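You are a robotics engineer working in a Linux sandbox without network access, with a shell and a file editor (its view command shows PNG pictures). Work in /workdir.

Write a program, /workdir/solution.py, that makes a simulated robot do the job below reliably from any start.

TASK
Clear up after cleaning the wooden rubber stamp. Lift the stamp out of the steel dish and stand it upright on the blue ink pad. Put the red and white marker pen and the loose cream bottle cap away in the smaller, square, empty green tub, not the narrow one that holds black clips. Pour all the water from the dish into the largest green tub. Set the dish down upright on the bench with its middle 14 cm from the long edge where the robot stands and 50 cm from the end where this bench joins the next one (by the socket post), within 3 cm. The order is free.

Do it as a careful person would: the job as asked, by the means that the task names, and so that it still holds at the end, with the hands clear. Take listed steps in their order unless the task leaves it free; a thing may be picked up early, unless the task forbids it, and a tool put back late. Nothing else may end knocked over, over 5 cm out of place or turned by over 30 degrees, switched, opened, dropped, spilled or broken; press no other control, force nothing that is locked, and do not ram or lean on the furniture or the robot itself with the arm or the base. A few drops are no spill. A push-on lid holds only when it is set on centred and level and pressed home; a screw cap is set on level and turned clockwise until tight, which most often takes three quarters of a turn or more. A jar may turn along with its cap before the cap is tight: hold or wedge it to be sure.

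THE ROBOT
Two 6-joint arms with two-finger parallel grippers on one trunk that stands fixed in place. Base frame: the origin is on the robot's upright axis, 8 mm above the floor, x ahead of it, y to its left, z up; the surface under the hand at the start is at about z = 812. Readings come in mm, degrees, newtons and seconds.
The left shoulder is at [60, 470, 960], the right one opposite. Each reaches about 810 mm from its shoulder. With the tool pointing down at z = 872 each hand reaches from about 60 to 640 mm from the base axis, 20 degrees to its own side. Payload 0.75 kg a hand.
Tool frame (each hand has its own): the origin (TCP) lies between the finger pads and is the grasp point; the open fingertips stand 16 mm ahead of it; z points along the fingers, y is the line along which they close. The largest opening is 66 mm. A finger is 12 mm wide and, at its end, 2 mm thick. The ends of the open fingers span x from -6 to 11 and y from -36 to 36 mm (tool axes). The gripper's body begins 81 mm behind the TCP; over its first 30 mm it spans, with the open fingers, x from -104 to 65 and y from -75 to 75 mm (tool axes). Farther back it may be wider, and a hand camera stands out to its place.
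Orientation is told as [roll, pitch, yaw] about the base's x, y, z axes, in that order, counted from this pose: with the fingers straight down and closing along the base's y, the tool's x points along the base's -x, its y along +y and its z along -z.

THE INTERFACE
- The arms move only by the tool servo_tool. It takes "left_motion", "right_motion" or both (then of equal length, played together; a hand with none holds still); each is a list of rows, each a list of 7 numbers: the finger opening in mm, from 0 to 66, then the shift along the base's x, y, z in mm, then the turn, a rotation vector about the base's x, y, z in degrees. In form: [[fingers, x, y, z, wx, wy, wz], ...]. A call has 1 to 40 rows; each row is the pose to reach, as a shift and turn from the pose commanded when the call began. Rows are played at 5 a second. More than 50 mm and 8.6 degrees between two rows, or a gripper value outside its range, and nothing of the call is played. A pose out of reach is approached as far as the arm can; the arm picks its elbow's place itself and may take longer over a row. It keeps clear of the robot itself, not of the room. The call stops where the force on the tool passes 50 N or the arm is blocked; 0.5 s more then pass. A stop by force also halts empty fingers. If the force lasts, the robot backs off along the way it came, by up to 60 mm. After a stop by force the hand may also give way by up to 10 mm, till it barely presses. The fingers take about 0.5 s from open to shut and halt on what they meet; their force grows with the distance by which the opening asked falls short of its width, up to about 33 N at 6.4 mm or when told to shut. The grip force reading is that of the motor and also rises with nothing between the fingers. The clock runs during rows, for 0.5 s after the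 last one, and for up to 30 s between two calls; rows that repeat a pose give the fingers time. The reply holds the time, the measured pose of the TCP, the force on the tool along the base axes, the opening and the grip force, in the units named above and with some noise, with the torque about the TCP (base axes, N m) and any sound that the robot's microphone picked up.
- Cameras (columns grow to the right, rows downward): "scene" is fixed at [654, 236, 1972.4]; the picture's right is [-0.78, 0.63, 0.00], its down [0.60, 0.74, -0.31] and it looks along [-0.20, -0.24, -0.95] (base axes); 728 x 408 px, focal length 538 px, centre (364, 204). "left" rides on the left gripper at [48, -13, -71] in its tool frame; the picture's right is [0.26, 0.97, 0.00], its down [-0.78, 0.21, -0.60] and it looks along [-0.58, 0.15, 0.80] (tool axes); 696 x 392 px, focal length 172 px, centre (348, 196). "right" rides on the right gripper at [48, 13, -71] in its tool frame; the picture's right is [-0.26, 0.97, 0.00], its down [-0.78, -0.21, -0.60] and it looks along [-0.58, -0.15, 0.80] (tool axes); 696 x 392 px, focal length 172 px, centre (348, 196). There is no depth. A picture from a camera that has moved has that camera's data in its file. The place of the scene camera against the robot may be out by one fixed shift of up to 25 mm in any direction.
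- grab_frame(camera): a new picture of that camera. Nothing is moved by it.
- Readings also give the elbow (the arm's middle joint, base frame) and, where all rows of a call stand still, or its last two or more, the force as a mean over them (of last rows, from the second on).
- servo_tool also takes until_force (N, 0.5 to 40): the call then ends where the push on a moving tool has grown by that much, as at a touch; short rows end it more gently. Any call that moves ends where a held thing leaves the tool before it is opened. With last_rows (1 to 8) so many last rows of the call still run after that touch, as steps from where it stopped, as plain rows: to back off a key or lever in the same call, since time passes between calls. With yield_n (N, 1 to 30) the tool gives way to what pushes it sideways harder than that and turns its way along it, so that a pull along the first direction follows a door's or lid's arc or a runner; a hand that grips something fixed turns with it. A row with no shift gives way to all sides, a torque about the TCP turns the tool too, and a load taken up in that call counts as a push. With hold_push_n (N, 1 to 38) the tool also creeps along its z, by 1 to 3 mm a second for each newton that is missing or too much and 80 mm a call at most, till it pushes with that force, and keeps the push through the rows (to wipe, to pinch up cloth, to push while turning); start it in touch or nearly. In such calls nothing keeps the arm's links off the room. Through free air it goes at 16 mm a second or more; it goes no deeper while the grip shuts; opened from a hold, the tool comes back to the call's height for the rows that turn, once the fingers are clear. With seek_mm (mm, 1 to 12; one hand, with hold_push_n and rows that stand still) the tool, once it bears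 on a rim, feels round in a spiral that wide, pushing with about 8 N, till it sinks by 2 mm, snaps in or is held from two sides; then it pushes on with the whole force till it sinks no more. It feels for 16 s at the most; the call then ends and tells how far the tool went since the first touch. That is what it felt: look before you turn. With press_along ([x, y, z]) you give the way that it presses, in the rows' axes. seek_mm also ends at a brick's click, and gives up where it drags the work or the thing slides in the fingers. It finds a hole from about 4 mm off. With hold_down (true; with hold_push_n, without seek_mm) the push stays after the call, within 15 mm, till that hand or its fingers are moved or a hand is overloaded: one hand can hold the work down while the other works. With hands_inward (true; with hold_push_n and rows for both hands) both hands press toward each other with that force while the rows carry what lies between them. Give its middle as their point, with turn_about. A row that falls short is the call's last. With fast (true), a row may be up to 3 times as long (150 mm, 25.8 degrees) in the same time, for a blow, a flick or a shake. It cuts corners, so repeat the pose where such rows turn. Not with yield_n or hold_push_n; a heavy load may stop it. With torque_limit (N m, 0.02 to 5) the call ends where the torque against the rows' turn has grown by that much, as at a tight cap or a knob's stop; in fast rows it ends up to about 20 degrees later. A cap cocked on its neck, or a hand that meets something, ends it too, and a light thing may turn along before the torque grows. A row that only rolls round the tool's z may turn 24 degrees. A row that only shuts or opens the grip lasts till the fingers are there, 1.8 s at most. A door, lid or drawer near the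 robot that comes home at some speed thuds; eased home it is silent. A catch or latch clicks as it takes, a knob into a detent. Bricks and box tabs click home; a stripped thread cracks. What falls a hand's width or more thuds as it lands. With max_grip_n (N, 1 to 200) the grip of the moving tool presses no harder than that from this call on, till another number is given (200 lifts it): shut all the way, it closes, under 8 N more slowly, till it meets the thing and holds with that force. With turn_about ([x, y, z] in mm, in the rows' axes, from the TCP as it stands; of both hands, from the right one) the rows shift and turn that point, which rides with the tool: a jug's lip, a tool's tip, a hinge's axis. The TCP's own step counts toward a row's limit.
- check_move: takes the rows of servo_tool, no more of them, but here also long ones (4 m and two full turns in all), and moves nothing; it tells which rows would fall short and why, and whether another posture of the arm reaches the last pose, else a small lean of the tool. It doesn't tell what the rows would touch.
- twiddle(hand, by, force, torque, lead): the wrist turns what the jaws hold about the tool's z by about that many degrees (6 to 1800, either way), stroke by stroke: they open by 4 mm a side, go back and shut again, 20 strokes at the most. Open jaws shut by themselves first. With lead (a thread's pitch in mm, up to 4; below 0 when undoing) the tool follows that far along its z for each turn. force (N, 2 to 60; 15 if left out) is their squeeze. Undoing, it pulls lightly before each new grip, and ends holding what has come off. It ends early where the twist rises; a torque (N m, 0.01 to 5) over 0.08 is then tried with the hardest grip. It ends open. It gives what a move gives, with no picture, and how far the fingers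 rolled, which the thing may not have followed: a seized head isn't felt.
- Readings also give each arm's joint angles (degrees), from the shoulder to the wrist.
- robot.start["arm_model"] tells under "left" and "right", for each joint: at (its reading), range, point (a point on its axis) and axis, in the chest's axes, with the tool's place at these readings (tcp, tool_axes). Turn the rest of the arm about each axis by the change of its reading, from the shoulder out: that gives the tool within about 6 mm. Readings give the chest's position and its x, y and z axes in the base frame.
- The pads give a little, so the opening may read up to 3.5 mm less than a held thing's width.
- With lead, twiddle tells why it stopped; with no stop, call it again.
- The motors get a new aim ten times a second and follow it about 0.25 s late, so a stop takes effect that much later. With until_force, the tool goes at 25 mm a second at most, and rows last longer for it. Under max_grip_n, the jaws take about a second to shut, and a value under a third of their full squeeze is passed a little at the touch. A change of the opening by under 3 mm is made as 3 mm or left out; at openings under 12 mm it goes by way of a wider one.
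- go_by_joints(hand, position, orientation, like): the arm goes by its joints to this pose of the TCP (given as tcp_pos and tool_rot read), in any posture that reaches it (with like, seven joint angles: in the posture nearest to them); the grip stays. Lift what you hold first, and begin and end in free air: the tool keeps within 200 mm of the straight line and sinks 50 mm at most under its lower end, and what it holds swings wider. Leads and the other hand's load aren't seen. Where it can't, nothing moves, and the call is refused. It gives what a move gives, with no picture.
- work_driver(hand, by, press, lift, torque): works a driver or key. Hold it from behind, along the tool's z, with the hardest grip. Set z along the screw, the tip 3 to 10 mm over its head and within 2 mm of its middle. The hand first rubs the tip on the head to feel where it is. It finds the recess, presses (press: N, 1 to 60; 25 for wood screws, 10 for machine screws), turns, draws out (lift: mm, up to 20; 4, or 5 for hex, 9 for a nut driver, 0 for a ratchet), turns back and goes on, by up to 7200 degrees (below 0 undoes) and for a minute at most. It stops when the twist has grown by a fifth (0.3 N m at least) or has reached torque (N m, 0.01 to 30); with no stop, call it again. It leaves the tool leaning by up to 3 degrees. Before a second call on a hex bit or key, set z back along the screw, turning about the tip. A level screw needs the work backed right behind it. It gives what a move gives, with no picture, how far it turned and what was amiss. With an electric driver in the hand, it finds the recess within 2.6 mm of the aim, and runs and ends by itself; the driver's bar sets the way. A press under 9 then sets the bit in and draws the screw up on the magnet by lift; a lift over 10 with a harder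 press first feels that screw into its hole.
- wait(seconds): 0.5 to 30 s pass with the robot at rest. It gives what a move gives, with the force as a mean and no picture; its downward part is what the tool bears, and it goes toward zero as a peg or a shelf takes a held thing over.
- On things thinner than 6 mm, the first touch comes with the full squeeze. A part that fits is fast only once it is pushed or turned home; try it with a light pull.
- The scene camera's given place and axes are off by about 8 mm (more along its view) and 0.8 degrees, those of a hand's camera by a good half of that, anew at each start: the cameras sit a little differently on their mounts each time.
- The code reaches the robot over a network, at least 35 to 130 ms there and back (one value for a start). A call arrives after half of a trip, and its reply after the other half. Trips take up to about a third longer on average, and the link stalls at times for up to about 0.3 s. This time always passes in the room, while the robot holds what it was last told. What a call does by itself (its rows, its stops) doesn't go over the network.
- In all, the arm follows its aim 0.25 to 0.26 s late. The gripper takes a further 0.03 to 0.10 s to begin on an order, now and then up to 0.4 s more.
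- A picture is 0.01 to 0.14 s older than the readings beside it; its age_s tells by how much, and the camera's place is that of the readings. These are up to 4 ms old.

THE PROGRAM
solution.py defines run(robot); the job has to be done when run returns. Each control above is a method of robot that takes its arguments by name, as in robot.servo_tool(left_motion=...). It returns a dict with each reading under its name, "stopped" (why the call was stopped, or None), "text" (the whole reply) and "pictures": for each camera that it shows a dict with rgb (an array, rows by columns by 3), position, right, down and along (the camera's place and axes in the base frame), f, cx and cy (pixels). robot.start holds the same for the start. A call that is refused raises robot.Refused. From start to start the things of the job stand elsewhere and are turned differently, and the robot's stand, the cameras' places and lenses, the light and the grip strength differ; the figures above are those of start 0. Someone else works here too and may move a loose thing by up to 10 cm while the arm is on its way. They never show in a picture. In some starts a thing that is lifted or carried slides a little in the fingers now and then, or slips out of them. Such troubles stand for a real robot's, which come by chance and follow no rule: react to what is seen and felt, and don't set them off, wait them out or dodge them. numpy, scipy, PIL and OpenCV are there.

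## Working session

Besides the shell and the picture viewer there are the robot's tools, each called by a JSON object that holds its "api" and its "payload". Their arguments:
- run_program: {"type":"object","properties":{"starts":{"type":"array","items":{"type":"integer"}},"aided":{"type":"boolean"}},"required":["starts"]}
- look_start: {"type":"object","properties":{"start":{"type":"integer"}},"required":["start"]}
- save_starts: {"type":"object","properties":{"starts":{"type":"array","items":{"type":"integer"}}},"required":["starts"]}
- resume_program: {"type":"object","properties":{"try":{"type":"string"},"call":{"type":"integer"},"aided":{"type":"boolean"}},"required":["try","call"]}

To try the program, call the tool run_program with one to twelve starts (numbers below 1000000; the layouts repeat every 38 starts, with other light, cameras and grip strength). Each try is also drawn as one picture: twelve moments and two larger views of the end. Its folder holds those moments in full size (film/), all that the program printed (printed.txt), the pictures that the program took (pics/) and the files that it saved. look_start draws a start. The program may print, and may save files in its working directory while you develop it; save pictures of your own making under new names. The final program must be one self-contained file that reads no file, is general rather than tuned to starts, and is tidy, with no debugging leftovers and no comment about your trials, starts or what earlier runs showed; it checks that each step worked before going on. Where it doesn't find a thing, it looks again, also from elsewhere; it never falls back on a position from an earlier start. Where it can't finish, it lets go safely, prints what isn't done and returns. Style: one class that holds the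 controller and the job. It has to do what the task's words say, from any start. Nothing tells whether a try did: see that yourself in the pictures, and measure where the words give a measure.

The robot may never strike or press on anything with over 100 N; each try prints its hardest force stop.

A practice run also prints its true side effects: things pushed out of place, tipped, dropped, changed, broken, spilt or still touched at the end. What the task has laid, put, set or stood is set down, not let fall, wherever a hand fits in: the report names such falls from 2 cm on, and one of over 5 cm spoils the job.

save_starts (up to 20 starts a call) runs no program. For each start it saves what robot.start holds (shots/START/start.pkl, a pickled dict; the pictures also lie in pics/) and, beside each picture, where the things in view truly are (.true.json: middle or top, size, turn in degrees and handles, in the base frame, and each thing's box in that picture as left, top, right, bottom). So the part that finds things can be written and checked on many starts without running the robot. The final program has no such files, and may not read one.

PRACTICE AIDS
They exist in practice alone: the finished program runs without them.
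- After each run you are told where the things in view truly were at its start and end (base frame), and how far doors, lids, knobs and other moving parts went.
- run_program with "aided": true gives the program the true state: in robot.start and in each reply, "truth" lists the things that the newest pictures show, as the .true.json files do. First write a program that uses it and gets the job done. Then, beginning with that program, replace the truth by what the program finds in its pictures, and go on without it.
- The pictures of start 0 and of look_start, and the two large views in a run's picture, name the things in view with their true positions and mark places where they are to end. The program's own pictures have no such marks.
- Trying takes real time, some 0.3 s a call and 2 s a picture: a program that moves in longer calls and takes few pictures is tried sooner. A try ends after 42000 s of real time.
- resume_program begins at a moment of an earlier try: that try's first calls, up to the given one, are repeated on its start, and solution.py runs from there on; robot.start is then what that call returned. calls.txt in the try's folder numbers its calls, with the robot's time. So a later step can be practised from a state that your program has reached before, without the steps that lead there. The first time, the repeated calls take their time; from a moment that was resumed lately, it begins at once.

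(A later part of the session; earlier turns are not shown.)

```bash
cd /workdir; mkdir -p dev tmp; cat > dev/common.py <<'E'
import pickle, json, numpy as np, cv2, glob
def load(s):
    return pickle.load(open(f'/workdir/shots/{s}/start.pkl','rb'))
def truth(s):
    T={}
    for c in ('scene','left','right'):
        for t in json.load(open(f'/workdir/shots/{s}/pics/000_{c}.true.json'))['things']:
            n=t['name']+('_top' if 'top' in t else '')
            T.setdefault(n,t)
    return T
def save(name,rgb):
    cv2.imwrite(name,rgb[...,::-1] if rgb.ndim==3 else rgb)
def grid(ims,n):
    ims=list(ims)
    while len(ims)%n: ims.append(np.zeros_like(ims[0]))
    return np.vstack([np.hstack(ims[i:i+n]) for i in range(0,len(ims),n)])
E
cd dev; python3 -c "
from common import *
names=set()
for s in range(38):
    T=truth(s); names|=set(T)
print(names)
for n in sorted(names):
    if 'clip' in n: continue
    print(n)
    for s in range(38):
        t=truth(s).get(n)
        if t: print(' ',s,[int(x) for x in t.get('centre',t.get('top'))],[int(x) for x in t['size']],int(t['yaw']),t.get('tilt',''),end=';')
    print()
for s in range(38):
    d=load(s);p=d['pictures']['scene'];print(s,p['position'],p['along'],p['right'],p['f'],d['pictures']['left']['f'],d['pictures']['right']['f'])
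for k in range(4):
    save(f'../tmp/g{k}.png',grid([load(s)['pictures']['scene']['rgb'] for s in range(k*10,min(38,k*10+10))],2))
"
```

```text
{'sealer plug', 'black packing bench_top', 'bottle cap', 'narrow green parts tub', 'ink pad_top', 'square green parts tub', 'ink pad', 'marker pen', 'large green parts tub', 'rubber stamp', 'spring clip', 'cleaner dish'}
black packing bench_top
  0 [803, -438, 812] [1960, 1000] 90 ;  1 [907, -476, 828] [1960, 1000] 96 ;  2 [819, -366, 812] [1960, 1000] 91 ;  3 [748, -467, 813] [1960, 1000] 84 ;  4 [807, -413, 812] [1960, 1000] 85 ;  5 [816, -334, 820] [1960, 1000] 95 ;  6 [758, -368, 830] [1960, 1000] 92 ;  7 [781, -392, 810] [1960, 1000] 89 ;  8 [841, -386, 822] [1960, 1000] 94 ;  9 [799, -430, 819] [1960, 1000] 91 ;  10 [770, -439, 810] [1960, 1000] 85 ;  11 [788, -435, 825] [1960, 1000] 85 ;  12 [847, -343, 827] [1960, 1000] 93 ;  13 [729, -489, 819] [1960, 1000] 85 ;  14 [787, -368, 827] [1960, 1000] 93 ;  15 [730, -414, 812] [1960, 1000] 86 ;  16 [803, -392, 821] [1960, 1000] 92 ;  17 [819, -352, 811] [1960, 1000] 95 ;  18 [807, -405, 828] [1960, 1000] 90 ;  19 [783, -394, 823] [1960, 1000] 91 ;  20 [871, -398, 826] [1960, 1000] 93 ;  21 [766, -451, 814] [1960, 1000] 87 ;  22 [833, -337, 820] [1960, 1000] 95 ;  23 [855, -421, 823] [1960, 1000] 96 ;  24 [808, -386, 816] [1960, 1000] 90 ;  25 [841, -391, 812] [1960, 1000] 93 ;  26 [766, -442, 829] [1960, 1000] 86 ;  27 [743, -461, 820] [1960, 1000] 87 ;  28 [786, -434, 824] [1960, 1000] 89 ;  29 [746, -487, 816] [1960, 1000] 83 ;  30 [750, -392, 817] [1960, 1000] 84 ;  31 [785, -385, 811] [1960, 1000] 89 ;  32 [746, -480, 811] [1960, 1000] 84 ;  33 [734, -389, 830] [1960, 1000] 87 ;  34 [773, -396, 828] [1960, 1000] 91 ;  35 [794, -380, 820] [1960, 1000] 90 ;  36 [758, -519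, 820] [1960, 1000] 84 ;  37 [819, -353, 819] [1960, 1000] 93 ;
bottle cap
  0 [406, 65, 823] [37, 37, 22] 90 0;  1 [456, -20, 839] [37, 37, 22] 96 0;  2 [411, 127, 823] [37, 37, 22] 91 0;  3 [406, 75, 824] [37, 37, 22] 84 0;  4 [450, 118, 823] [37, 37, 22] 85 0;  5 [371, 126, 831] [37, 37, 22] 95 0;  6 [342, 119, 841] [37, 37, 22] 92 0;  7 [387, 113, 821] [37, 37, 22] 89 0;  8 [407, 85, 833] [37, 37, 22] 94 0;  9 [389, 62, 830] [37, 37, 22] 91 0;  10 [419, 97, 821] [37, 37, 22] 85 0;  11 [430, 95, 836] [37, 37, 22] 85 0;  12 [418, 133, 838] [37, 37, 22] 93 0;  13 [377, 46, 830] [37, 37, 22] 85 0;  14 [363, 112, 838] [37, 37, 22] 93 0;  15 [365, 112, 823] [37, 37, 22] 86 0;  16 [384, 93, 832] [37, 37, 22] 92 0;  17 [379, 112, 822] [37, 37, 22] 95 0;  18 [405, 94, 839] [37, 37, 22] 90 0;  19 [379, 103, 834] [37, 37, 22] 91 0;  20 [442, 78, 837] [37, 37, 22] 93 0;  21 [392, 69, 824] [37, 37, 22] 87 0;  22 [389, 124, 830] [37, 37, 22] 95 0;  23 [402, 32, 834] [37, 37, 22] 96 0;  24 [404, 111, 827] [37, 37, 22] 90 0;  25 [413, 86, 823] [37, 37, 22] 93 0;  26 [401, 84, 840] [37, 37, 22] 86 0;  27 [374, 63, 831] [37, 37, 22] 87 0;  28 [395, 74, 835] [37, 37, 22] 89 0;  29 [406, 55, 827] [37, 37, 22] 83 0;  30 [404, 147, 828] [37, 37, 22] 84 0;  31 [395, 124, 822] [37, 37, 22] 89 0;  32 [402, 60, 822] [37, 37, 22] 84 0;  33 [361, 131, 841] [37, 37, 22] 87 0;  34 [360, 94, 839] [37, 37, 22] 91 0;  35 [397, 123, 831] [37, 37, 22] 90 0;  36 [417, 23, 830] [37, 37, 22] 84 0;  37 [390, 122, 830] [37, 37, 22] 93 0;
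cleaner dish
  0 [546, -16, 833] [136, 133, 43] 90 0;  1 [604, -85, 849] [136, 133, 43] 96 0;  2 [552, 50, 834] [136, 133, 43] 91 0;  3 [536, -21, 835] [136, 133, 43] 84 0;  4 [583, 27, 834] [136, 133, 43] 85 0;  5 [517, 60, 842] [136, 133, 43] 95 0;  6 [484, 43, 851] [136, 133, 43] 92 0;  7 [526, 32, 832] [136, 133, 43] 89 0;  8 [552, 15, 843] [136, 133, 43] 94 0;  9 [530, -15, 840] [136, 133, 43] 91 0;  10 [550, 4, 832] [136, 133, 43] 85 0;  11 [563, 5, 847] [136, 133, 43] 85 0;  12 [563, 61, 849] [136, 133, 43] 93 0;  13 [509, -46, 840] [136, 133, 43] 85 0;  14 [507, 39, 848] [136, 133, 43] 93 0;  15 [499, 23, 833] [136, 133, 43] 86 0;  16 [527, 18, 843] [136, 133, 43] 92 0;  17 [525, 45, 832] [136, 133, 43] 95 0;  18 [545, 15, 849] [136, 133, 43] 90 0;  19 [519, 24, 844] [136, 133, 43] 91 0;  20 [587, 6, 848] [136, 133, 43] 93 0;  21 [527, -18, 835] [136, 133, 43] 87 0;  22 [535, 57, 841] [136, 133, 43] 95 0;  23 [550, -32, 845] [136, 133, 43] 96 0;  24 [544, 32, 838] [136, 133, 43] 90 0;  25 [557, 14, 833] [136, 133, 43] 93 0;  26 [535, -5, 850] [136, 133, 43] 86 0;  27 [509, -26, 842] [136, 133, 43] 87 0;  28 [533, -9, 846] [136, 133, 43] 89 0;  29 [536, -40, 838] [136, 133, 43] 83 0;  30 [535, 53, 839] [136, 133, 43] 84 0;  31 [534, 41, 833] [136, 133, 43] 89 0;  32 [532, -35, 833] [136, 133, 43] 84 0;  33 [497, 44, 851] [136, 133, 43] 87 0;  34 [502, 17, 849] [136, 133, 43] 91 0;  35 [537, 42, 841] [136, 133, 43] 90 0;  36 [547, -72, 841] [136, 133, 43] 84 0;  37 [535, 51, 840] [136, 133, 43] 93 0;
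ink pad
  0 [497, -298, 820] [110, 144, 16] 145 0;  1 [529, -383, 836] [110, 144, 16] 24 0;  2 [398, -304, 820] [110, 144, 16] 109 0;  3 [286, -327, 821] [110, 144, 16] -11 0;  4 [372, -213, 820] [110, 144, 16] 0 0;  5 [387, -318, 828] [110, 144, 16] -60 0;  7 [431, -324, 818] [110, 144, 16] -135 0;  8 [436, -345, 830] [110, 144, 16] 161 0;  9 [387, -223, 827] [110, 144, 16] 44 0;  10 [381, -332, 818] [110, 144, 16] -80 0;  11 [437, -266, 833] [110, 144, 16] 96 0;  12 [491, -278, 835] [110, 144, 16] 66 0;  13 [285, -391, 827] [110, 144, 16] 13 0;  14 [417, -277, 835] [110, 144, 16] -179 0;  15 [333, -320, 820] [110, 144, 16] -137 0;  17 [487, -266, 819] [110, 144, 16] 12 0;  18 [449, -272, 836] [110, 144, 16] 152 0;  19 [380, -288, 831] [110, 144, 16] 136 0;  20 [419, -245, 834] [110, 144, 16] 43 0;  21 [398, -285, 821] [110, 144, 16] -12 0;  22 [452, -256, 827] [110, 144, 16] -10 0;  23 [473, -289, 831] [110, 144, 16] -56 0;  24 [350, -214, 824] [110, 144, 16] 68 0;  26 [421, -304, 837] [110, 144, 16] -92 0;  27 [305, -315, 828] [110, 144, 16] 162 0;  28 [393, -364, 832] [110, 144, 16] 107 0;  29 [352, -281, 824] [110, 144, 16] 177 0;  32 [329, -308, 819] [110, 144, 16] 149 0;  34 [405, -325, 836] [110, 144, 16] 12 0;  36 [386, -351, 827] [110, 144, 16] 15 0;  37 [381, -274, 827] [110, 144, 16] 79 0;
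ink pad_top
  0 [518, -269, 826] [96, 58] 145 ;  1 [544, -416, 842] [96, 58] 24 ;  2 [433, -292, 826] [96, 58] 109 ;  3 [280, -362, 827] [96, 58] -11 ;  4 [372, -249, 826] [96, 58] 0 ;  5 [356, -336, 834] [96, 58] -60 ;  6 [364, -211, 844] [96, 58] -146 ;  7 [405, -299, 824] [96, 58] -135 ;  8 [448, -311, 836] [96, 58] 161 ;  9 [412, -249, 833] [96, 58] 44 ;  10 [346, -338, 824] [96, 58] -80 ;  11 [473, -262, 839] [96, 58] 96 ;  12 [524, -292, 841] [96, 58] 66 ;  13 [293, -426, 833] [96, 58] 13 ;  14 [417, -241, 841] [96, 58] -179 ;  15 [309, -294, 826] [96, 58] -137 ;  16 [467, -208, 835] [96, 58] 49 ;  17 [494, -301, 825] [96, 58] 12 ;  18 [465, -240, 842] [96, 58] 152 ;  19 [406, -262, 837] [96, 58] 136 ;  20 [444, -271, 840] [96, 58] 43 ;  21 [390, -320, 827] [96, 58] -12 ;  22 [446, -292, 833] [96, 58] -10 ;  23 [444, -309, 837] [96, 58] -56 ;  24 [383, -228, 830] [96, 58] 68 ;  25 [446, -177, 826] [96, 58] 113 ;  26 [385, -302, 843] [96, 58] -92 ;  27 [316, -280, 834] [96, 58] 162 ;  28 [428, -354, 838] [96, 58] 107 ;  29 [354, -245, 830] [96, 58] 177 ;  30 [393, -193, 831] [96, 58] -27 ;  31 [393, -205, 825] [96, 58] -141 ;  32 [347, -278, 825] [96, 58] 149 ;  33 [371, -225, 844] [96, 58] -93 ;  34 [412, -360, 842] [96, 58] 12 ;  35 [515, -181, 834] [96, 58] 74 ;  36 [395, -386, 833] [96, 58] 15 ;  37 [416, -281, 833] [96, 58] 79 ;
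large green parts tub
  0 [521, 283, 907] [225, 165, 190] -105 0;  1 [549, 190, 923] [225, 165, 190] 21 0;  2 [601, 392, 907] [225, 165, 190] 90 0;  3 [612, 292, 908] [225, 165, 190] 62 0;  4 [552, 327, 907] [225, 165, 190] 104 0;  5 [515, 380, 915] [225, 165, 190] 104 0;  6 [497, 340, 925] [225, 165, 190] -100 0;  7 [547, 322, 905] [225, 165, 190] 104 0;  8 [531, 313, 917] [225, 165, 190] 34 0;  9 [550, 257, 914] [225, 165, 190] -9 0;  10 [616, 349, 905] [225, 165, 190] -175 0;  11 [574, 333, 920] [225, 165, 190] 77 0;  12 [491, 382, 922] [225, 165, 190] -21 0;  13 [518, 271, 914] [225, 165, 190] -78 0;  14 [487, 353, 922] [225, 165, 190] 146 0;  15 [558, 368, 907] [225, 165, 190] -174 0;  16 [542, 351, 916] [225, 165, 190] -78 0;  17 [471, 351, 906] [225, 165, 190] -116 0;  18 [549, 343, 923] [225, 165, 190] -157 0;  19 [508, 361, 918] [225, 165, 190] -19 0;  20 [587, 336, 921] [225, 165, 190] -158 0;  21 [527, 279, 908] [225, 165, 190] -112 0;  22 [502, 354, 914] [225, 165, 190] -38 0;  23 [528, 257, 918] [225, 165, 190] 97 0;  24 [542, 345, 911] [225, 165, 190] -100 0;  25 [567, 323, 907] [225, 165, 190] -52 0;  26 [519, 307, 924] [225, 165, 190] 44 0;  27 [527, 272, 915] [225, 165, 190] -77 0;  28 [567, 320, 919] [225, 165, 190] 174 0;  29 [555, 270, 911] [225, 165, 190] 44 0;  30 [636, 256, 912] [225, 165, 190] 85 0;  31 [546, 341, 906] [225, 165, 190] 127 0;  32 [565, 270, 906] [225, 165, 190] -22 0;  33 [501, 347, 925] [225, 165, 190] -32 0;  34 [522, 372, 923] [225, 165, 190] -174 0;  35 [475, 330, 915] [225, 165, 190] -15 0;  36 [556, 230, 914] [225, 165, 190] -33 0;  37 [516, 361, 914] [225, 165, 190] 152 0;
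marker pen
  0 [355, -119, 821] [135, 20, 18] 131 0;  1 [437, -153, 837] [135, 20, 18] -29 0;  2 [413, -74, 822] [135, 20, 18] 14 0;  3 [367, -22, 822] [135, 20, 18] 112 0;  4 [374, -38, 821] [135, 20, 18] 168 0;  5 [321, 122, 829] [135, 20, 18] -87 0;  6 [297, -3, 839] [135, 20, 18] 18 0;  7 [369, 8, 819] [135, 20, 18] 113 0;  8 [340, 4, 831] [135, 20, 18] -104 0;  9 [359, -20, 828] [135, 20, 18] 39 0;  10 [376, -167, 819] [135, 20, 18] -145 0;  11 [373, -16, 834] [135, 20, 18] -91 0;  12 [462, -37, 837] [135, 20, 18] -93 0;  13 [380, -109, 828] [135, 20, 18] 66 0;  14 [328, 16, 836] [135, 20, 18] 152 0;  15 [337, -105, 821] [135, 20, 18] 116 0;  16 [328, -10, 830] [135, 20, 18] -131 0;  17 [301, -28, 820] [135, 20, 18] -56 0;  18 [328, -89, 837] [135, 20, 18] -74 0;  19 [342, 10, 832] [135, 20, 18] 25 0;  20 [374, 20, 835] [135, 20, 18] -111 0;  21 [319, -3, 823] [135, 20, 18] -88 0;  22 [430, -100, 829] [135, 20, 18] -19 0;  23 [410, -143, 832] [135, 20, 18] -166 0;  24 [402, -50, 825] [135, 20, 18] -94 0;  25 [350, -24, 821] [135, 20, 18] 171 0;  26 [348, -138, 838] [135, 20, 18] -179 0;  27 [323, -162, 829] [135, 20, 18] -44 0;  28 [301, -104, 834] [135, 20, 18] -85 0;  29 [291, -108, 825] [135, 20, 18] -114 0;  30 [358, -13, 826] [135, 20, 18] 151 0;  31 [403, -44, 820] [135, 20, 18] -54 0;  32 [388, -122, 820] [135, 20, 18] -78 0;  33 [424, -75, 839] [135, 20, 18] 167 0;  34 [322, -158, 837] [135, 20, 18] -38 0;  35 [350, -12, 829] [135, 20, 18] -114 0;  36 [374, -181, 829] [135, 20, 18] 147 0;  37 [424, -65, 828] [135, 20, 18] -99 0;
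narrow green parts tub
  1 [645, 481, 913] [125, 165, 170] 96 0;  5 [564, 625, 905] [125, 165, 170] 95 0;  6 [566, 605, 915] [125, 165, 170] 92 0;  8 [613, 580, 907] [125, 165, 170] 94 0;  9 [619, 546, 904] [125, 165, 170] 91 0;  12 [629, 625, 912] [125, 165, 170] 93 0;  14 [579, 602, 912] [125, 165, 170] 93 0;  16 [605, 580, 906] [125, 165, 170] 92 0;  17 [578, 610, 896] [125, 165, 170] 95 0;  19 [614, 584, 908] [125, 165, 170] 91 0;  22 [583, 623, 904] [125, 165, 170] 95 0;  23 [588, 535, 908] [125, 165, 170] 96 0;  25 [625, 577, 897] [125, 165, 170] 93 0;  34 [588, 578, 913] [125, 165, 170] 91 0;  37 [601, 614, 904] [125, 165, 170] 93 0;
rubber stamp
  0 [546, -16, 855] [62, 32, 78] 90 0;  1 [604, -85, 871] [62, 32, 78] 96 0;  2 [552, 50, 855] [62, 32, 78] 91 0;  3 [536, -21, 856] [62, 32, 78] 84 0;  4 [583, 27, 855] [62, 32, 78] 85 0;  5 [517, 60, 863] [62, 32, 78] 95 0;  6 [484, 43, 873] [62, 32, 78] 92 0;  7 [526, 32, 853] [62, 32, 78] 89 0;  8 [552, 15, 865] [62, 32, 78] 94 0;  9 [530, -15, 862] [62, 32, 78] 91 0;  10 [550, 4, 853] [62, 32, 78] 85 0;  11 [563, 5, 868] [62, 32, 78] 85 0;  12 [562, 61, 870] [62, 32, 78] 93 0;  13 [509, -46, 862] [62, 32, 78] 85 0;  14 [507, 39, 870] [62, 32, 78] 93 0;  15 [499, 23, 855] [62, 32, 78] 86 0;  16 [527, 18, 864] [62, 32, 78] 92 0;  17 [525, 45, 854] [62, 32, 78] 95 0;  18 [545, 15, 871] [62, 32, 78] 90 0;  19 [519, 24, 866] [62, 32, 78] 91 0;  20 [587, 6, 869] [62, 32, 78] 93 0;  21 [527, -18, 856] [62, 32, 78] 87 0;  22 [535, 57, 862] [62, 32, 78] 95 0;  23 [550, -32, 866] [62, 32, 78] 96 0;  24 [544, 32, 859] [62, 32, 78] 90 0;  25 [557, 14, 855] [62, 32, 78] 93 0;  26 [535, -5, 872] [62, 32, 78] 86 0;  27 [509, -26, 863] [62, 32, 78] 87 0;  28 [533, -9, 867] [62, 32, 78] 89 0;  29 [536, -40, 859] [62, 32, 78] 83 0;  30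 [535, 53, 860] [62, 32, 78] 84 0;  31 [534, 41, 854] [62, 32, 78] 89 0;  32 [532, -35, 854] [62, 32, 78] 84 0;  33 [497, 44, 873] [62, 32, 78] 87 0;  34 [502, 17, 871] [62, 32, 78] 91 0;  35 [537, 42, 863] [62, 32, 78] 90 0;  36 [547, -72, 862] [62, 32, 78] 84 0;  37 [535, 51, 862] [62, 32, 78] 93 0;
sealer plug
  2 [393, 727, 912] [36, 40, 43] 91 90;  3 [466, 672, 913] [36, 40, 43] 84 90;  5 [307, 722, 920] [36, 40, 43] 95 90;  6 [315, 718, 930] [36, 40, 43] 92 90;  7 [388, 713, 910] [36, 40, 43] 89 90;  8 [358, 683, 922] [36, 40, 43] 94 90;  9 [369, 662, 919] [36, 40, 43] 91 90;  10 [468, 695, 910] [36, 40, 43] 85 90;  11 [470, 694, 925] [36, 40, 43] 85 90;  12 [375, 731, 927] [36, 40, 43] 93 90;  13 [425, 644, 919] [36, 40, 43] 85 90;  14 [327, 711, 927] [36, 40, 43] 93 90;  15 [399, 711, 912] [36, 40, 43] 86 90;  16 [353, 692, 921] [36, 40, 43] 92 90;  17 [321, 710, 911] [36, 40, 43] 95 90;  18 [395, 694, 928] [36, 40, 43] 90 90;  19 [366, 703, 923] [36, 40, 43] 91 90;  20 [399, 676, 926] [36, 40, 43] 93 90;  21 [415, 669, 913] [36, 40, 43] 87 90;  22 [326, 721, 919] [36, 40, 43] 95 90;  23 [329, 628, 923] [36, 40, 43] 96 90;  24 [391, 711, 916] [36, 40, 43] 90 90;  25 [371, 684, 912] [36, 40, 43] 93 90;  26 [434, 683, 929] [36, 40, 43] 86 90;  28 [398, 674, 924] [36, 40, 43] 89 90;  29 [466, 652, 916] [36, 40, 43] 83 90;  31 [401, 724, 911] [36, 40, 43] 89 90;  32 [459, 657, 911] [36, 40, 43] 84 90;  33 [385, 731, 930] [36, 40, 43] 87 90;  34 [338, 693, 928] [36, 40, 43] 91 90;  36 [477, 620, 919] [36, 40, 43] 84 90;  37 [347, 721, 919] [36, 40, 43] 93 90;
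square green parts tub
  0 [729, -305, 897] [160, 150, 170] 123 0;  1 [758, -298, 913] [160, 150, 170] 45 0;  2 [645, -146, 897] [160, 150, 170] -37 0;  3 [631, -277, 898] [160, 150, 170] -160 0;  4 [728, -206, 897] [160, 150, 170] -117 0;  5 [715, -203, 905] [160, 150, 170] 69 0;  6 [596, -189, 915] [160, 150, 170] -23 0;  7 [636, -270, 895] [160, 150, 170] -111 0;  8 [664, -270, 907] [160, 150, 170] -42 0;  9 [700, -226, 904] [160, 150, 170] -171 0;  10 [695, -305, 895] [160, 150, 170] 133 0;  11 [644, -208, 910] [160, 150, 170] -26 0;  12 [758, -228, 912] [160, 150, 170] 120 0;  13 [581, -261, 904] [160, 150, 170] -85 0;  14 [609, -251, 912] [160, 150, 170] -110 0;  15 [614, -276, 897] [160, 150, 170] 154 0;  16 [650, -276, 906] [160, 150, 170] -110 0;  17 [683, -186, 896] [160, 150, 170] -133 0;  18 [651, -185, 913] [160, 150, 170] 95 0;  19 [707, -234, 908] [160, 150, 170] -176 0;  20 [697, -196, 911] [160, 150, 170] 35 0;  21 [627, -306, 898] [160, 150, 170] -97 0;  22 [687, -124, 904] [160, 150, 170] 36 0;  23 [760, -323, 908] [160, 150, 170] -73 0;  24 [673, -177, 901] [160, 150, 170] -138 0;  25 [653, -152, 897] [160, 150, 170] -86 0;  26 [678, -341, 914] [160, 150, 170] -95 0;  27 [655, -266, 905] [160, 150, 170] 66 0;  28 [634, -210, 909] [160, 150, 170] 171 0;  29 [671, -347, 901] [160, 150, 170] -70 0;  30 [680, -193, 902] [160, 150, 170] -102 0;  31 [665, -248, 896] [160, 150, 170] 173 0;  32 [533, -359, 896] [160, 150, 170] -5 0;  33 [635, -252, 915] [160, 150, 170] -161 0;  34 [598, -256, 913] [160, 150, 170] 113 0;  35 [679, -252, 905] [160, 150, 170] 90 0;  36 [677, -307, 904] [160, 150, 170] -106 0;  37 [639, -252, 904] [160, 150, 170] -172 0;
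0 [ 654.   236.  1972.4] [-0.1979 -0.2431 -0.9496] [-0.7754  0.6314  0.    ] 537.9 171.7 171.7
1 [ 751.8  279.4 1979.3] [-0.3371 -0.3282 -0.8824] [-0.6976  0.7165  0.    ] 524.2 171.7 171.7
2 [ 281.7  128.5 1980.5] [ 0.2167 -0.1256 -0.9681] [-0.5014 -0.8652  0.    ] 478.6 171.7 171.7
3 [ 552.6  -75.5 1978.8] [-0.176   0.0073 -0.9844] [0.0415 0.9991 0.    ] 449.4 171.7 171.7
4 [ 604.8  139.2 1987.8] [-0.2242 -0.1364 -0.9649] [-0.5198  0.8543  0.    ] 489.9 171.7 171.7
5 [ 609.    94.9 1985.7] [-0.2257 -0.0627 -0.9722] [-0.2676  0.9635  0.    ] 454.5 171.7 171.7
6 [ 701.6  -16.4 2302. ] [-0.219   0.0059 -0.9757] [0.0268 0.9996 0.    ] 560.5 171.7 171.7
7 [ 735.9  -93.8 1929.8] [-0.2844  0.0128 -0.9586] [0.045 0.999 0.   ] 485.7 171.7 171.7
8 [ 471.8 -151.9 1991.8] [-0.0608  0.122  -0.9907] [0.8951 0.4458 0.    ] 342.4 171.7 171.7
9 [ 680.4  176.2 1956.7] [-0.2968 -0.1674 -0.9401] [-0.4912  0.871   0.    ] 484.9 171.7 171.7
10 [ 681.2  -33.3 1983.6] [-1.887e-01 -2.000e-04 -9.820e-01] [-9.e-04  1.e+00  0.e+00] 418.4 171.7 171.7
11 [ 606.5   76.7 1999.6] [-0.1907 -0.0346 -0.981 ] [-0.1784  0.984   0.    ] 560.5 171.7 171.7
12 [ 366.3 -296.5 1975.3] [ 0.1707  0.2442 -0.9546] [ 0.8196 -0.573   0.    ] 442.8 171.7 171.7
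13 [ 569.8    2.7 1996.4] [-0.2252  0.0013 -0.9743] [0.0056 1.     0.    ] 513.0 171.7 171.7
14 [ 446.4  -52.1 1993.7] [-0.0451  0.1129 -0.9926] [0.9287 0.3708 0.    ] 323.9 171.7 171.7
15 [ 470.6   22.1 1973.5] [-0.0076 -0.084  -0.9964] [-0.996   0.0896  0.    ] 297.3 171.7 171.7
16 [ 678.4   37.8 1964.7] [-0.252  -0.009  -0.9677] [-0.0355  0.9994  0.    ] 517.7 171.7 171.7
17 [ 355.2 -276.8 1948.6] [ 0.133   0.239  -0.9619] [ 0.8738 -0.4862  0.    ] 439.3 171.7 171.7
18 [ 593.1 -194.4 1964.6] [-0.1495  0.1001 -0.9837] [0.5563 0.831  0.    ] 472.6 171.7 171.7
19 [ 604.9   77.5 1989.5] [-0.1862 -0.0479 -0.9813] [-0.2489  0.9685  0.    ] 490.7 171.7 171.7
20 [ 743.9  -27.9 1979.3] [-0.2276 -0.0299 -0.9733] [-0.1303  0.9915  0.    ] 468.7 171.7 171.7
21 [ 705.7 -156.8 1936.1] [-0.2971  0.0545 -0.9533] [0.1805 0.9836 0.    ] 465.1 171.7 171.7
22 [ 462.6  -74.9 2008.4] [ 0.0218  0.0872 -0.996 ] [ 0.9701 -0.2426  0.    ] 413.9 171.7 171.7
23 [ 746.2 -190.5 2006.7] [-0.3096  0.0249 -0.9505] [0.0802 0.9968 0.    ] 358.1 171.7 171.7
24 [ 547.    79.2 1982.4] [-0.0394 -0.0925 -0.9949] [-0.9199  0.3922  0.    ] 384.2 171.7 171.7
25 [ 713.9   53.4 1951.3] [-0.2712 -0.0148 -0.9624] [-0.0547  0.9985  0.    ] 535.9 171.7 171.7
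26 [ 364.4    7.5 2007.9] [ 0.1301 -0.005  -0.9915] [-0.0386 -0.9993  0.    ] 445.9 171.7 171.7
27 [  73.4  -68.5 1918.5] [ 0.3744 -0.0079 -0.9273] [-0.021  -0.9998  0.    ] 413.0 171.7 171.7
28 [ 789.2   27.6 1926.2] [-0.3656 -0.0109 -0.9307] [-0.0297  0.9996  0.    ] 560.5 171.7 171.7
29 [ 517.1  -94.5 2019.6] [-0.1258  0.049  -0.9908] [0.3633 0.9317 0.    ] 331.8 171.7 171.7
30 [ 380.2 -252.4 1977. ] [ 0.1104  0.2506 -0.9618] [ 0.9151 -0.4032  0.    ] 487.8 171.7 171.7
31 [ 633.2 -122.9 1959.9] [-0.2261  0.0423 -0.9732] [0.1837 0.983  0.    ] 415.4 171.7 171.7
32 [  77.5   28.8 1920. ] [ 0.3319  0.01   -0.9433] [ 0.0303 -0.9995  0.    ] 511.0 171.7 171.7
33 [ 572.    14.6 1986.2] [-0.1232  0.0552 -0.9908] [0.4089 0.9126 0.    ] 370.6 171.7 171.7
34 [ 368.1  129.9 1980.2] [ 0.0251 -0.1309 -0.9911] [-0.9821 -0.1884  0.    ] 347.5 171.7 171.7
35 [ 189.4  198.3 1928.7] [ 0.3423 -0.2109 -0.9156] [-0.5245 -0.8514  0.    ] 394.2 171.7 171.7
36 [ 768.    73.3 1975.3] [-0.358  -0.0664 -0.9314] [-0.1825  0.9832  0.    ] 560.5 171.7 171.7
37 [ 254.5   83.3 1974.7] [ 0.241  -0.0727 -0.9678] [-0.2888 -0.9574  0.    ] 444.3 171.7 171.7
```

View /workdir/tmp/g0.png

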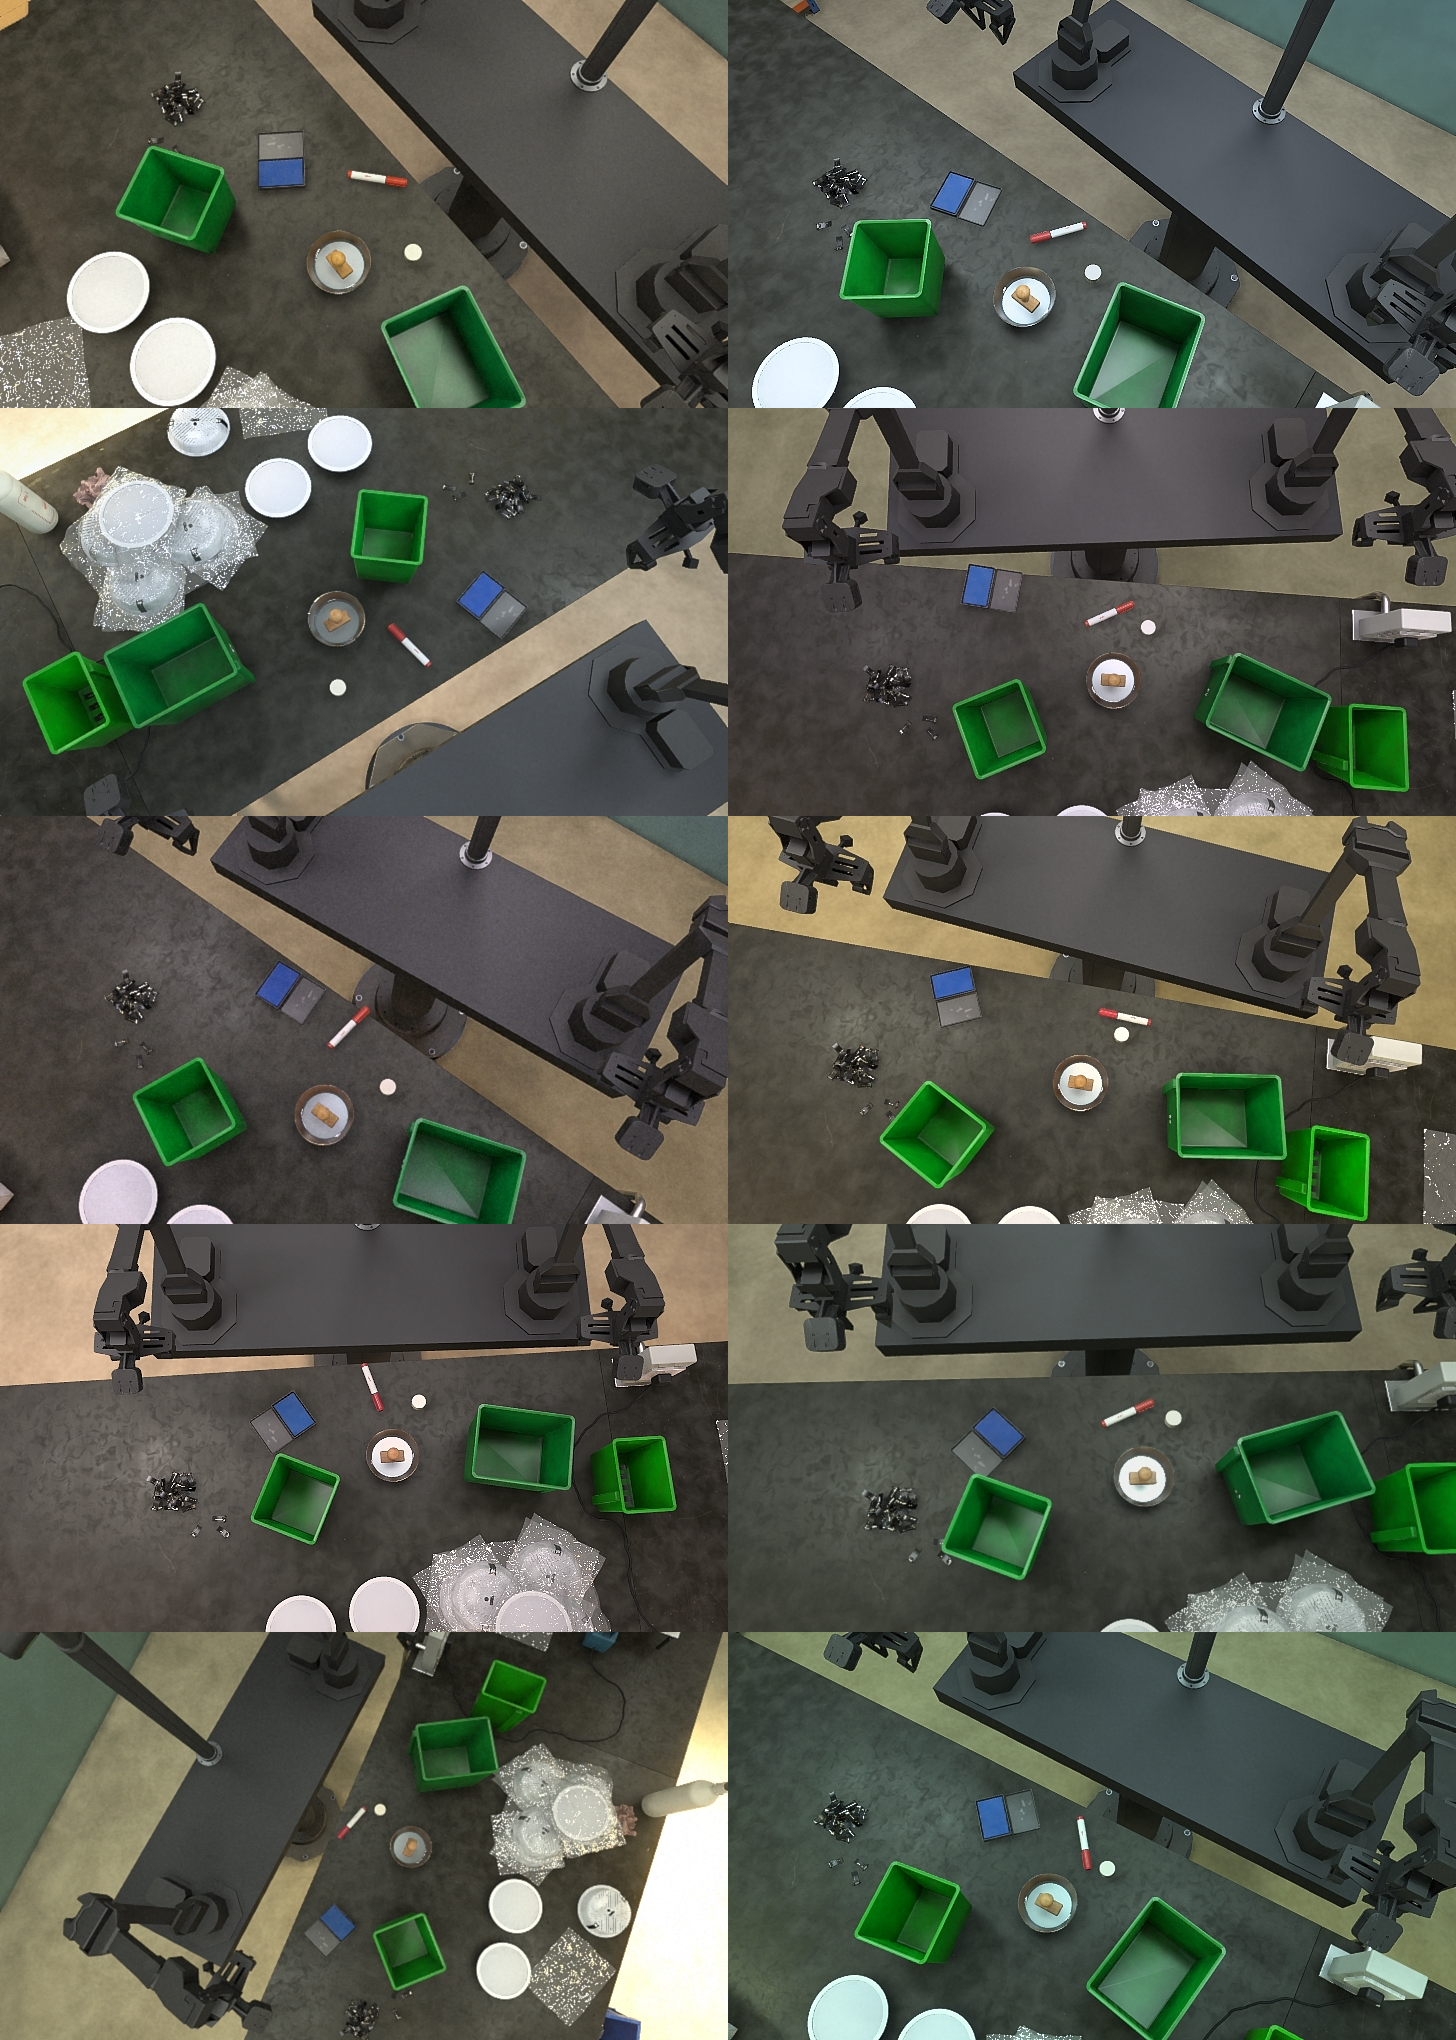

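```bash
cd /workdir/dev; cat >> common.py <<'E'
def proj(c,P):
    d=np.asarray(P,float)-np.array(c['position'])
    z=d@np.array(c['along'])
    return np.stack([c['cx']+c['f']*(d@np.array(c['right']))/z,c['cy']+c['f']*(d@np.array(c['down']))/z],-1)
def back(c,uv,z):
    uv=np.asarray(uv,float)
    r=np.array(c['along'])+((uv[...,0:1]-c['cx'])*np.array(c['right'])+(uv[...,1:2]-c['cy'])*np.array(c['down']))/c['f']
    p=np.array(c['position'])
    return p+r*((z-p[2])/r[...,2:3])
E
python3 -c "
from common import *
d=load(0)
print(back(d['pictures']['scene'],[401,251.5],812))
print(back(d['pictures']['left'],[153,109],812))
print(back(d['pictures']['right'],[613,91],812))
for s in range(38):
    T=truth(s);b=T['black packing bench_top'];a=np.radians(b['yaw']-90)
    R=np.array([[np.cos(a),-np.sin(a)],[np.sin(a),np.cos(a)]])
    o=np.array(b['top'][:2])+R@[-500,980]
    f=lambda n:(np.round(R.T@(np.array(T[n].get('centre',T[n].get('top'))[:2])-o)).astype(int).tolist() if n in T else None)
    print(s,np.round(o),np.round(o+R@[140,-500]),[f(n) for n in ['bottle cap','cleaner dish','marker pen','ink pad_top','square green parts tub','large green parts tub','narrow green parts tub','sealer plug']])
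im=cv2.imread('../start0/pics/000_scene.png')
cv2.imwrite('../tmp/a.png',cv2.resize(im[200:310,290:600],None,fx=4,fy=4,interpolation=cv2.INTER_CUBIC))
save('../tmp/b.png',grid([load(s)['pictures'][c]['rgb'] for s in range(0,4) for c in ('left','right')],2))
"
```

```text
[418.55811396  76.12207596 812.        ]
[427.40554116  60.44824504 812.        ]
[428.67361805  63.13744426 812.        ]
0 [303. 542.] [443.  42.] [[103, -477], [243, -558], [52, -661], [215, -811], [426, -847], [218, -259], None, None]
1 [307. 446.] [499. -36.] [[99, -479], [240, -559], [66, -610], [145, -882], [370, -787], [214, -280], [339, -1], None]
2 [302. 605.] [451. 108.] [[101, -480], [240, -559], [99, -681], [115, -899], [330, -757], [295, -218], None, [93, 120]]
3 [353. 560.] [440.  48.] [[103, -477], [243, -559], [75, -577], [24, -924], [364, -803], [285, -239], None, [100, 123]]
4 [394. 607.] [490.  97.] [[98, -482], [239, -561], [36, -644], [52, -855], [403, -781], [181, -265], None, None]
5 [232. 599.] [416. 113.] [[97, -483], [236, -561], [47, -483], [42, -942], [411, -841], [262, -242], [333, -3], [85, 116]]
6 [224. 594.] [381.  99.] [[101, -479], [241, -560], [52, -599], [112, -809], [344, -795], [264, -263], [342, -1], [95, 121]]
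7 [298. 597.] [429.  94.] [[97, -482], [238, -561], [81, -587], [122, -894], [353, -861], [254, -270], None, [88, 118]]
8 [274. 557.] [448.  68.] [[100, -480], [240, -560], [27, -556], [113, -878], [332, -852], [240, -261], [340, 0], [93, 120]]
9 [282. 541.] [431.  44.] [[99, -481], [238, -560], [67, -562], [116, -792], [405, -774], [263, -289], [337, -1], [89, 119]]
10 [357. 581.] [453.  71.] [[104, -477], [242, -558], [84, -743], [69, -916], [414, -853], [278, -208], None, [100, 123]]
11 [375. 585.] [471.  75.] [[97, -483], [238, -561], [50, -599], [171, -835], [337, -766], [220, -234], None, [85, 117]]
12 [296. 609.] [462. 118.] [[96, -482], [238, -562], [132, -654], [180, -912], [417, -860], [182, -237], [333, -2], [85, 117]]
13 [316. 531.] [412.  21.] [[103, -478], [242, -558], [119, -632], [60, -955], [333, -766], [224, -241], None, [98, 122]]
14 [236. 584.] [402.  93.] [[102, -478], [242, -559], [62, -573], [137, -834], [328, -854], [238, -244], [343, 0], [97, 122]]
15 [300. 598.] [404.  90.] [[99, -481], [239, -560], [86, -699], [72, -890], [375, -850], [274, -212], None, [91, 119]]
16 [269. 570.] [426.  75.] [[98, -481], [238, -561], [39, -582], [171, -784], [351, -859], [265, -228], [336, -2], [88, 119]]
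17 [235. 581.] [419.  95.] [[102, -479], [242, -559], [12, -612], [181, -901], [379, -803], [215, -249], [344, -1], [96, 121]]
18 [307. 575.] [447.  75.] [[98, -481], [238, -560], [21, -664], [158, -815], [344, -760], [242, -232], None, [88, 119]]
19 [266. 577.] [415.  80.] [[105, -476], [243, -557], [66, -568], [125, -841], [427, -819], [238, -220], [348, 1], [102, 124]]
20 [320. 554.] [486.  63.] [[96, -482], [238, -562], [26, -537], [80, -831], [337, -769], [255, -232], None, [85, 117]]
21 [318. 554.] [432.  47.] [[99, -480], [239, -560], [30, -556], [118, -869], [354, -842], [223, -264], None, [91, 120]]
22 [249. 596.] [433. 110.] [[98, -482], [237, -562], [119, -709], [118, -901], [373, -755], [230, -263], [335, -2], [87, 118]]
23 [255. 501.] [447.  19.] [[97, -482], [237, -561], [86, -657], [103, -826], [416, -873], [246, -272], [334, -1], [87, 118]]
24 [308. 594.] [448.  94.] [[96, -483], [236, -562], [94, -644], [75, -822], [365, -771], [234, -249], None, [83, 117]]
25 [290. 561.] [456.  70.] [[98, -481], [238, -561], [29, -588], [117, -746], [325, -731], [264, -253], [335, -2], [87, 118]]
26 [336. 570.] [440.  62.] [[99, -481], [239, -560], [62, -706], [110, -867], [405, -885], [201, -250], None, [90, 119]]
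27 [295. 544.] [409.  37.] [[104, -476], [244, -558], [65, -703], [64, -822], [402, -790], [246, -259], None, None]
28 [303. 555.] [434.  52.] [[100, -479], [240, -559], [9, -659], [141, -906], [344, -759], [268, -230], None, [93, 121]]
29 [369. 547.] [447.  33.] [[96, -483], [237, -562], [2, -659], [81, -788], [408, -850], [218, -252], None, [83, 116]]
30 [355. 635.] [442. 123.] [[100, -480], [240, -560], [71, -644], [124, -819], [410, -789], [319, -347], None, None]
31 [302. 604.] [433. 101.] [[101, -478], [242, -558], [112, -646], [105, -807], [378, -845], [248, -258], None, [97, 122]]
32 [351. 547.] [438.  35.] [[101, -479], [241, -560], [107, -661], [82, -821], [276, -882], [242, -253], None, [96, 121]]
33 [286. 616.] [400. 109.] [[100, -480], [241, -560], [174, -683], [129, -835], [394, -848], [229, -257], None, [93, 120]]
34 [256. 575.] [405.  78.] [[96, -483], [236, -562], [53, -734], [140, -938], [327, -837], [262, -208], [332, -3], [84, 116]]
35 [294. 600.] [434. 100.] [[103, -477], [243, -558], [56, -612], [221, -781], [385, -852], [181, -270], None, None]
36 [363. 508.] [450.  -4.] [[104, -477], [243, -558], [83, -684], [125, -886], [397, -778], [221, -256], None, [101, 123]]
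37 [268. 599.] [434. 108.] [[96, -483], [238, -562], [121, -672], [101, -887], [326, -870], [235, -251], [333, -3], [85, 117]]
```

View /workdir/tmp/a.png

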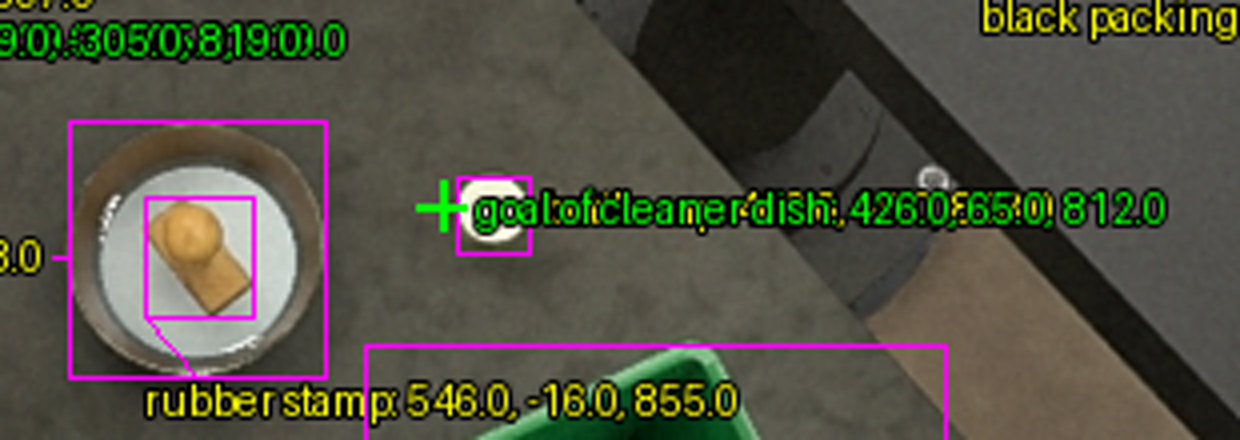

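View /workdir/tmp/b.png

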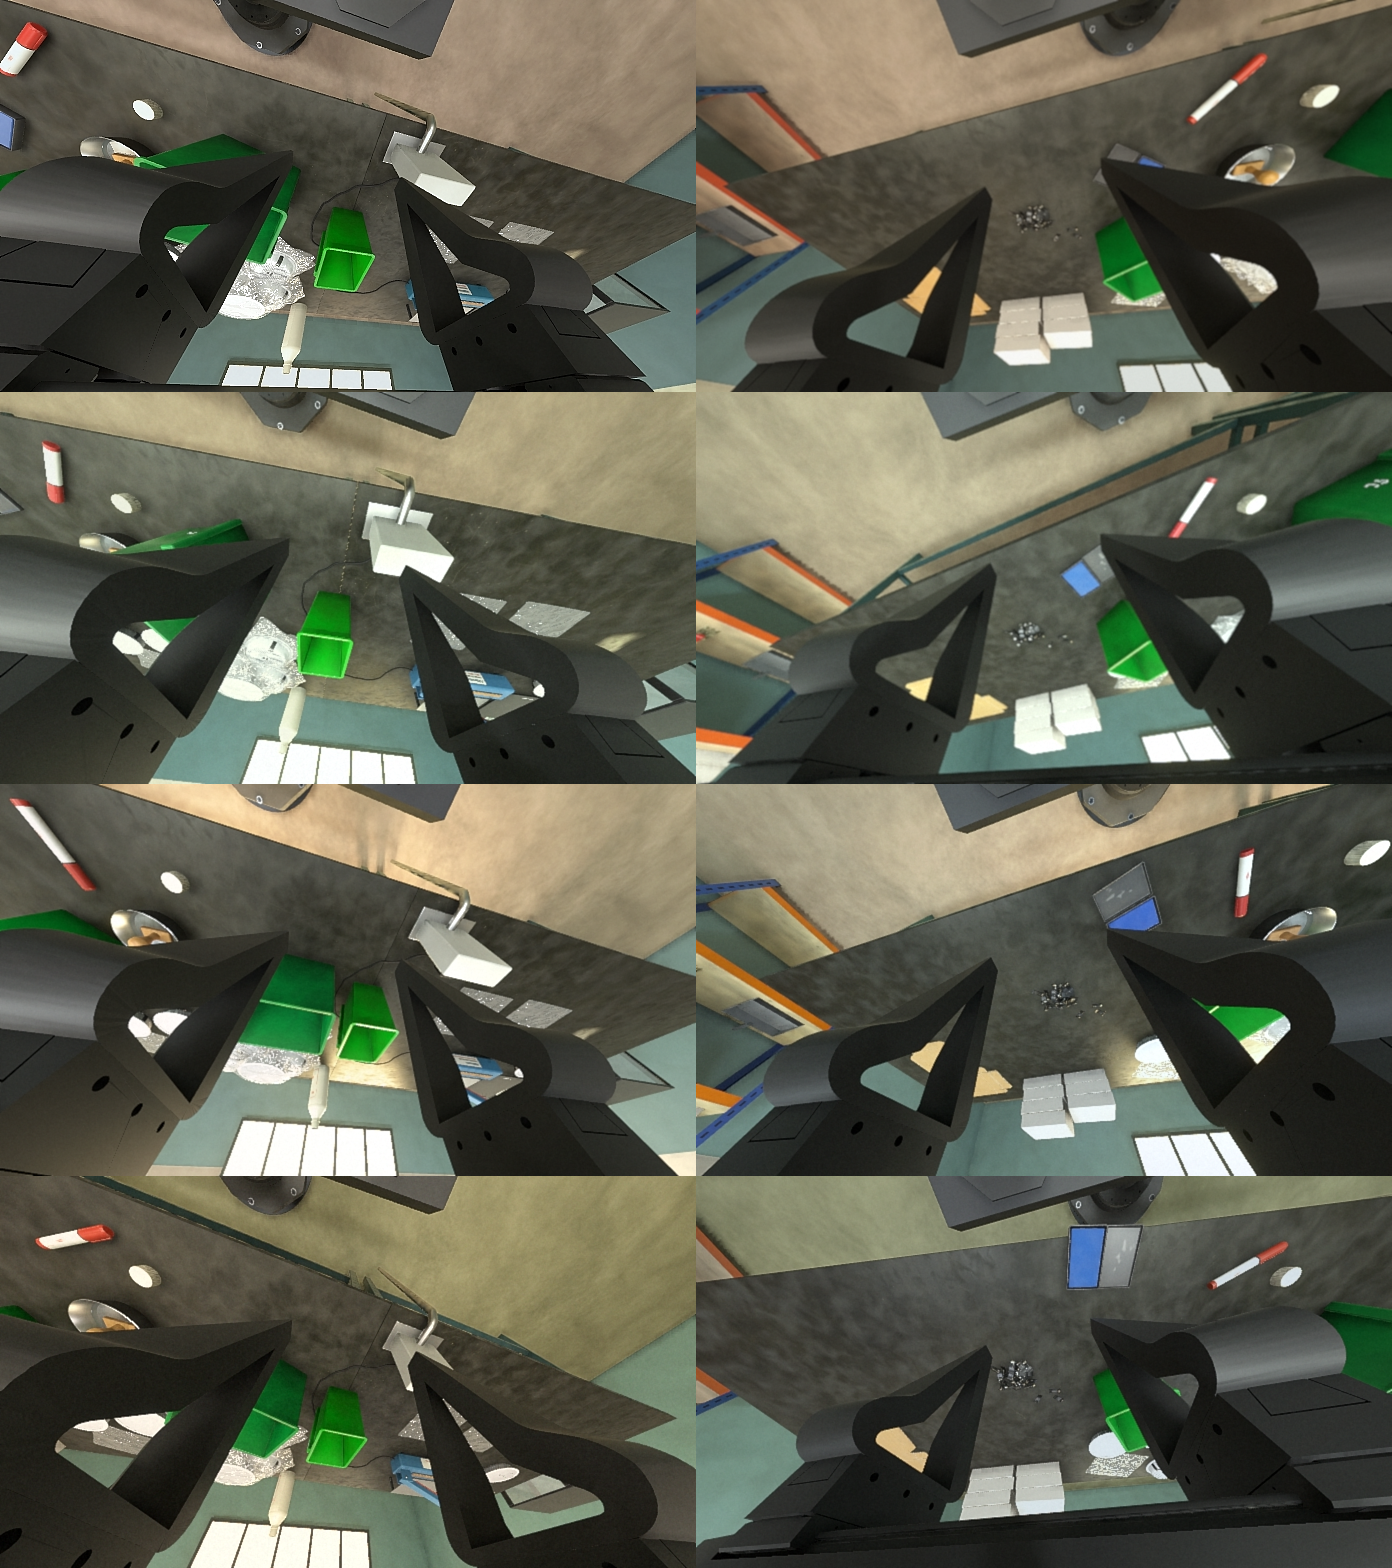

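{"api": "look_start", "payload": {"start": 6}}

```text
clock: 0.0
left_tcp_pos: [300.3, 470.0, 1157.5]
left_tool_rot: [0.0, 0.4, -0.1]
left_wrist_force: [0.5, -0.1, -0.1]
left_moment: [0.01, 0.07, 0.0]
left_opening: 66.0
left_grasp_force: 0.0
left_joint angles: [0.0, -19.3, 0.0, 91.0, 0.0, 108.8, -0.1]
left_elbow: [17.1, 470.0, 1262.9]
right_tcp_pos: [300.0, -469.7, 1157.9]
right_tool_rot: [0.1, 0.4, -0.1]
right_wrist_force: [0.3, -0.3, 0.9]
right_moment: [0.0, -0.04, -0.01]
right_opening: 66.0
right_grasp_force: 0.1
right_joint angles: [0.0, -19.3, 0.0, 90.9, 0.1, 108.9, 0.1]
right_elbow: [17.0, -470.2, 1262.8]
chest position: [0.1, -0.1, 960.1]
chest axes: [[1.0, 0.0, 0.0], [0.0, 1.0, 0.0], [0.0, 0.0, 1.0]]
pictures: runs/003_start6/pics/000_scene.png, runs/003_start6/pics/000_right.png, runs/003_start6/pics/000_left.png
```

```bash
cd /workdir; python3 -c "
import cv2,numpy as np
a=[cv2.resize(cv2.imread(f'runs/003_start6/pics/000_{c}.png'),(1456,816),interpolation=cv2.INTER_CUBIC) for c in ('scene','left')]
cv2.imwrite('tmp/a.png',np.vstack(a))"; ls runs/003_start6 runs/003_start6/*
```

```text
runs/003_start6:
pics

runs/003_start6/pics:
000_left.json
000_left.png
000_right.json
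000_right.png
000_scene.json
000_scene.png
```

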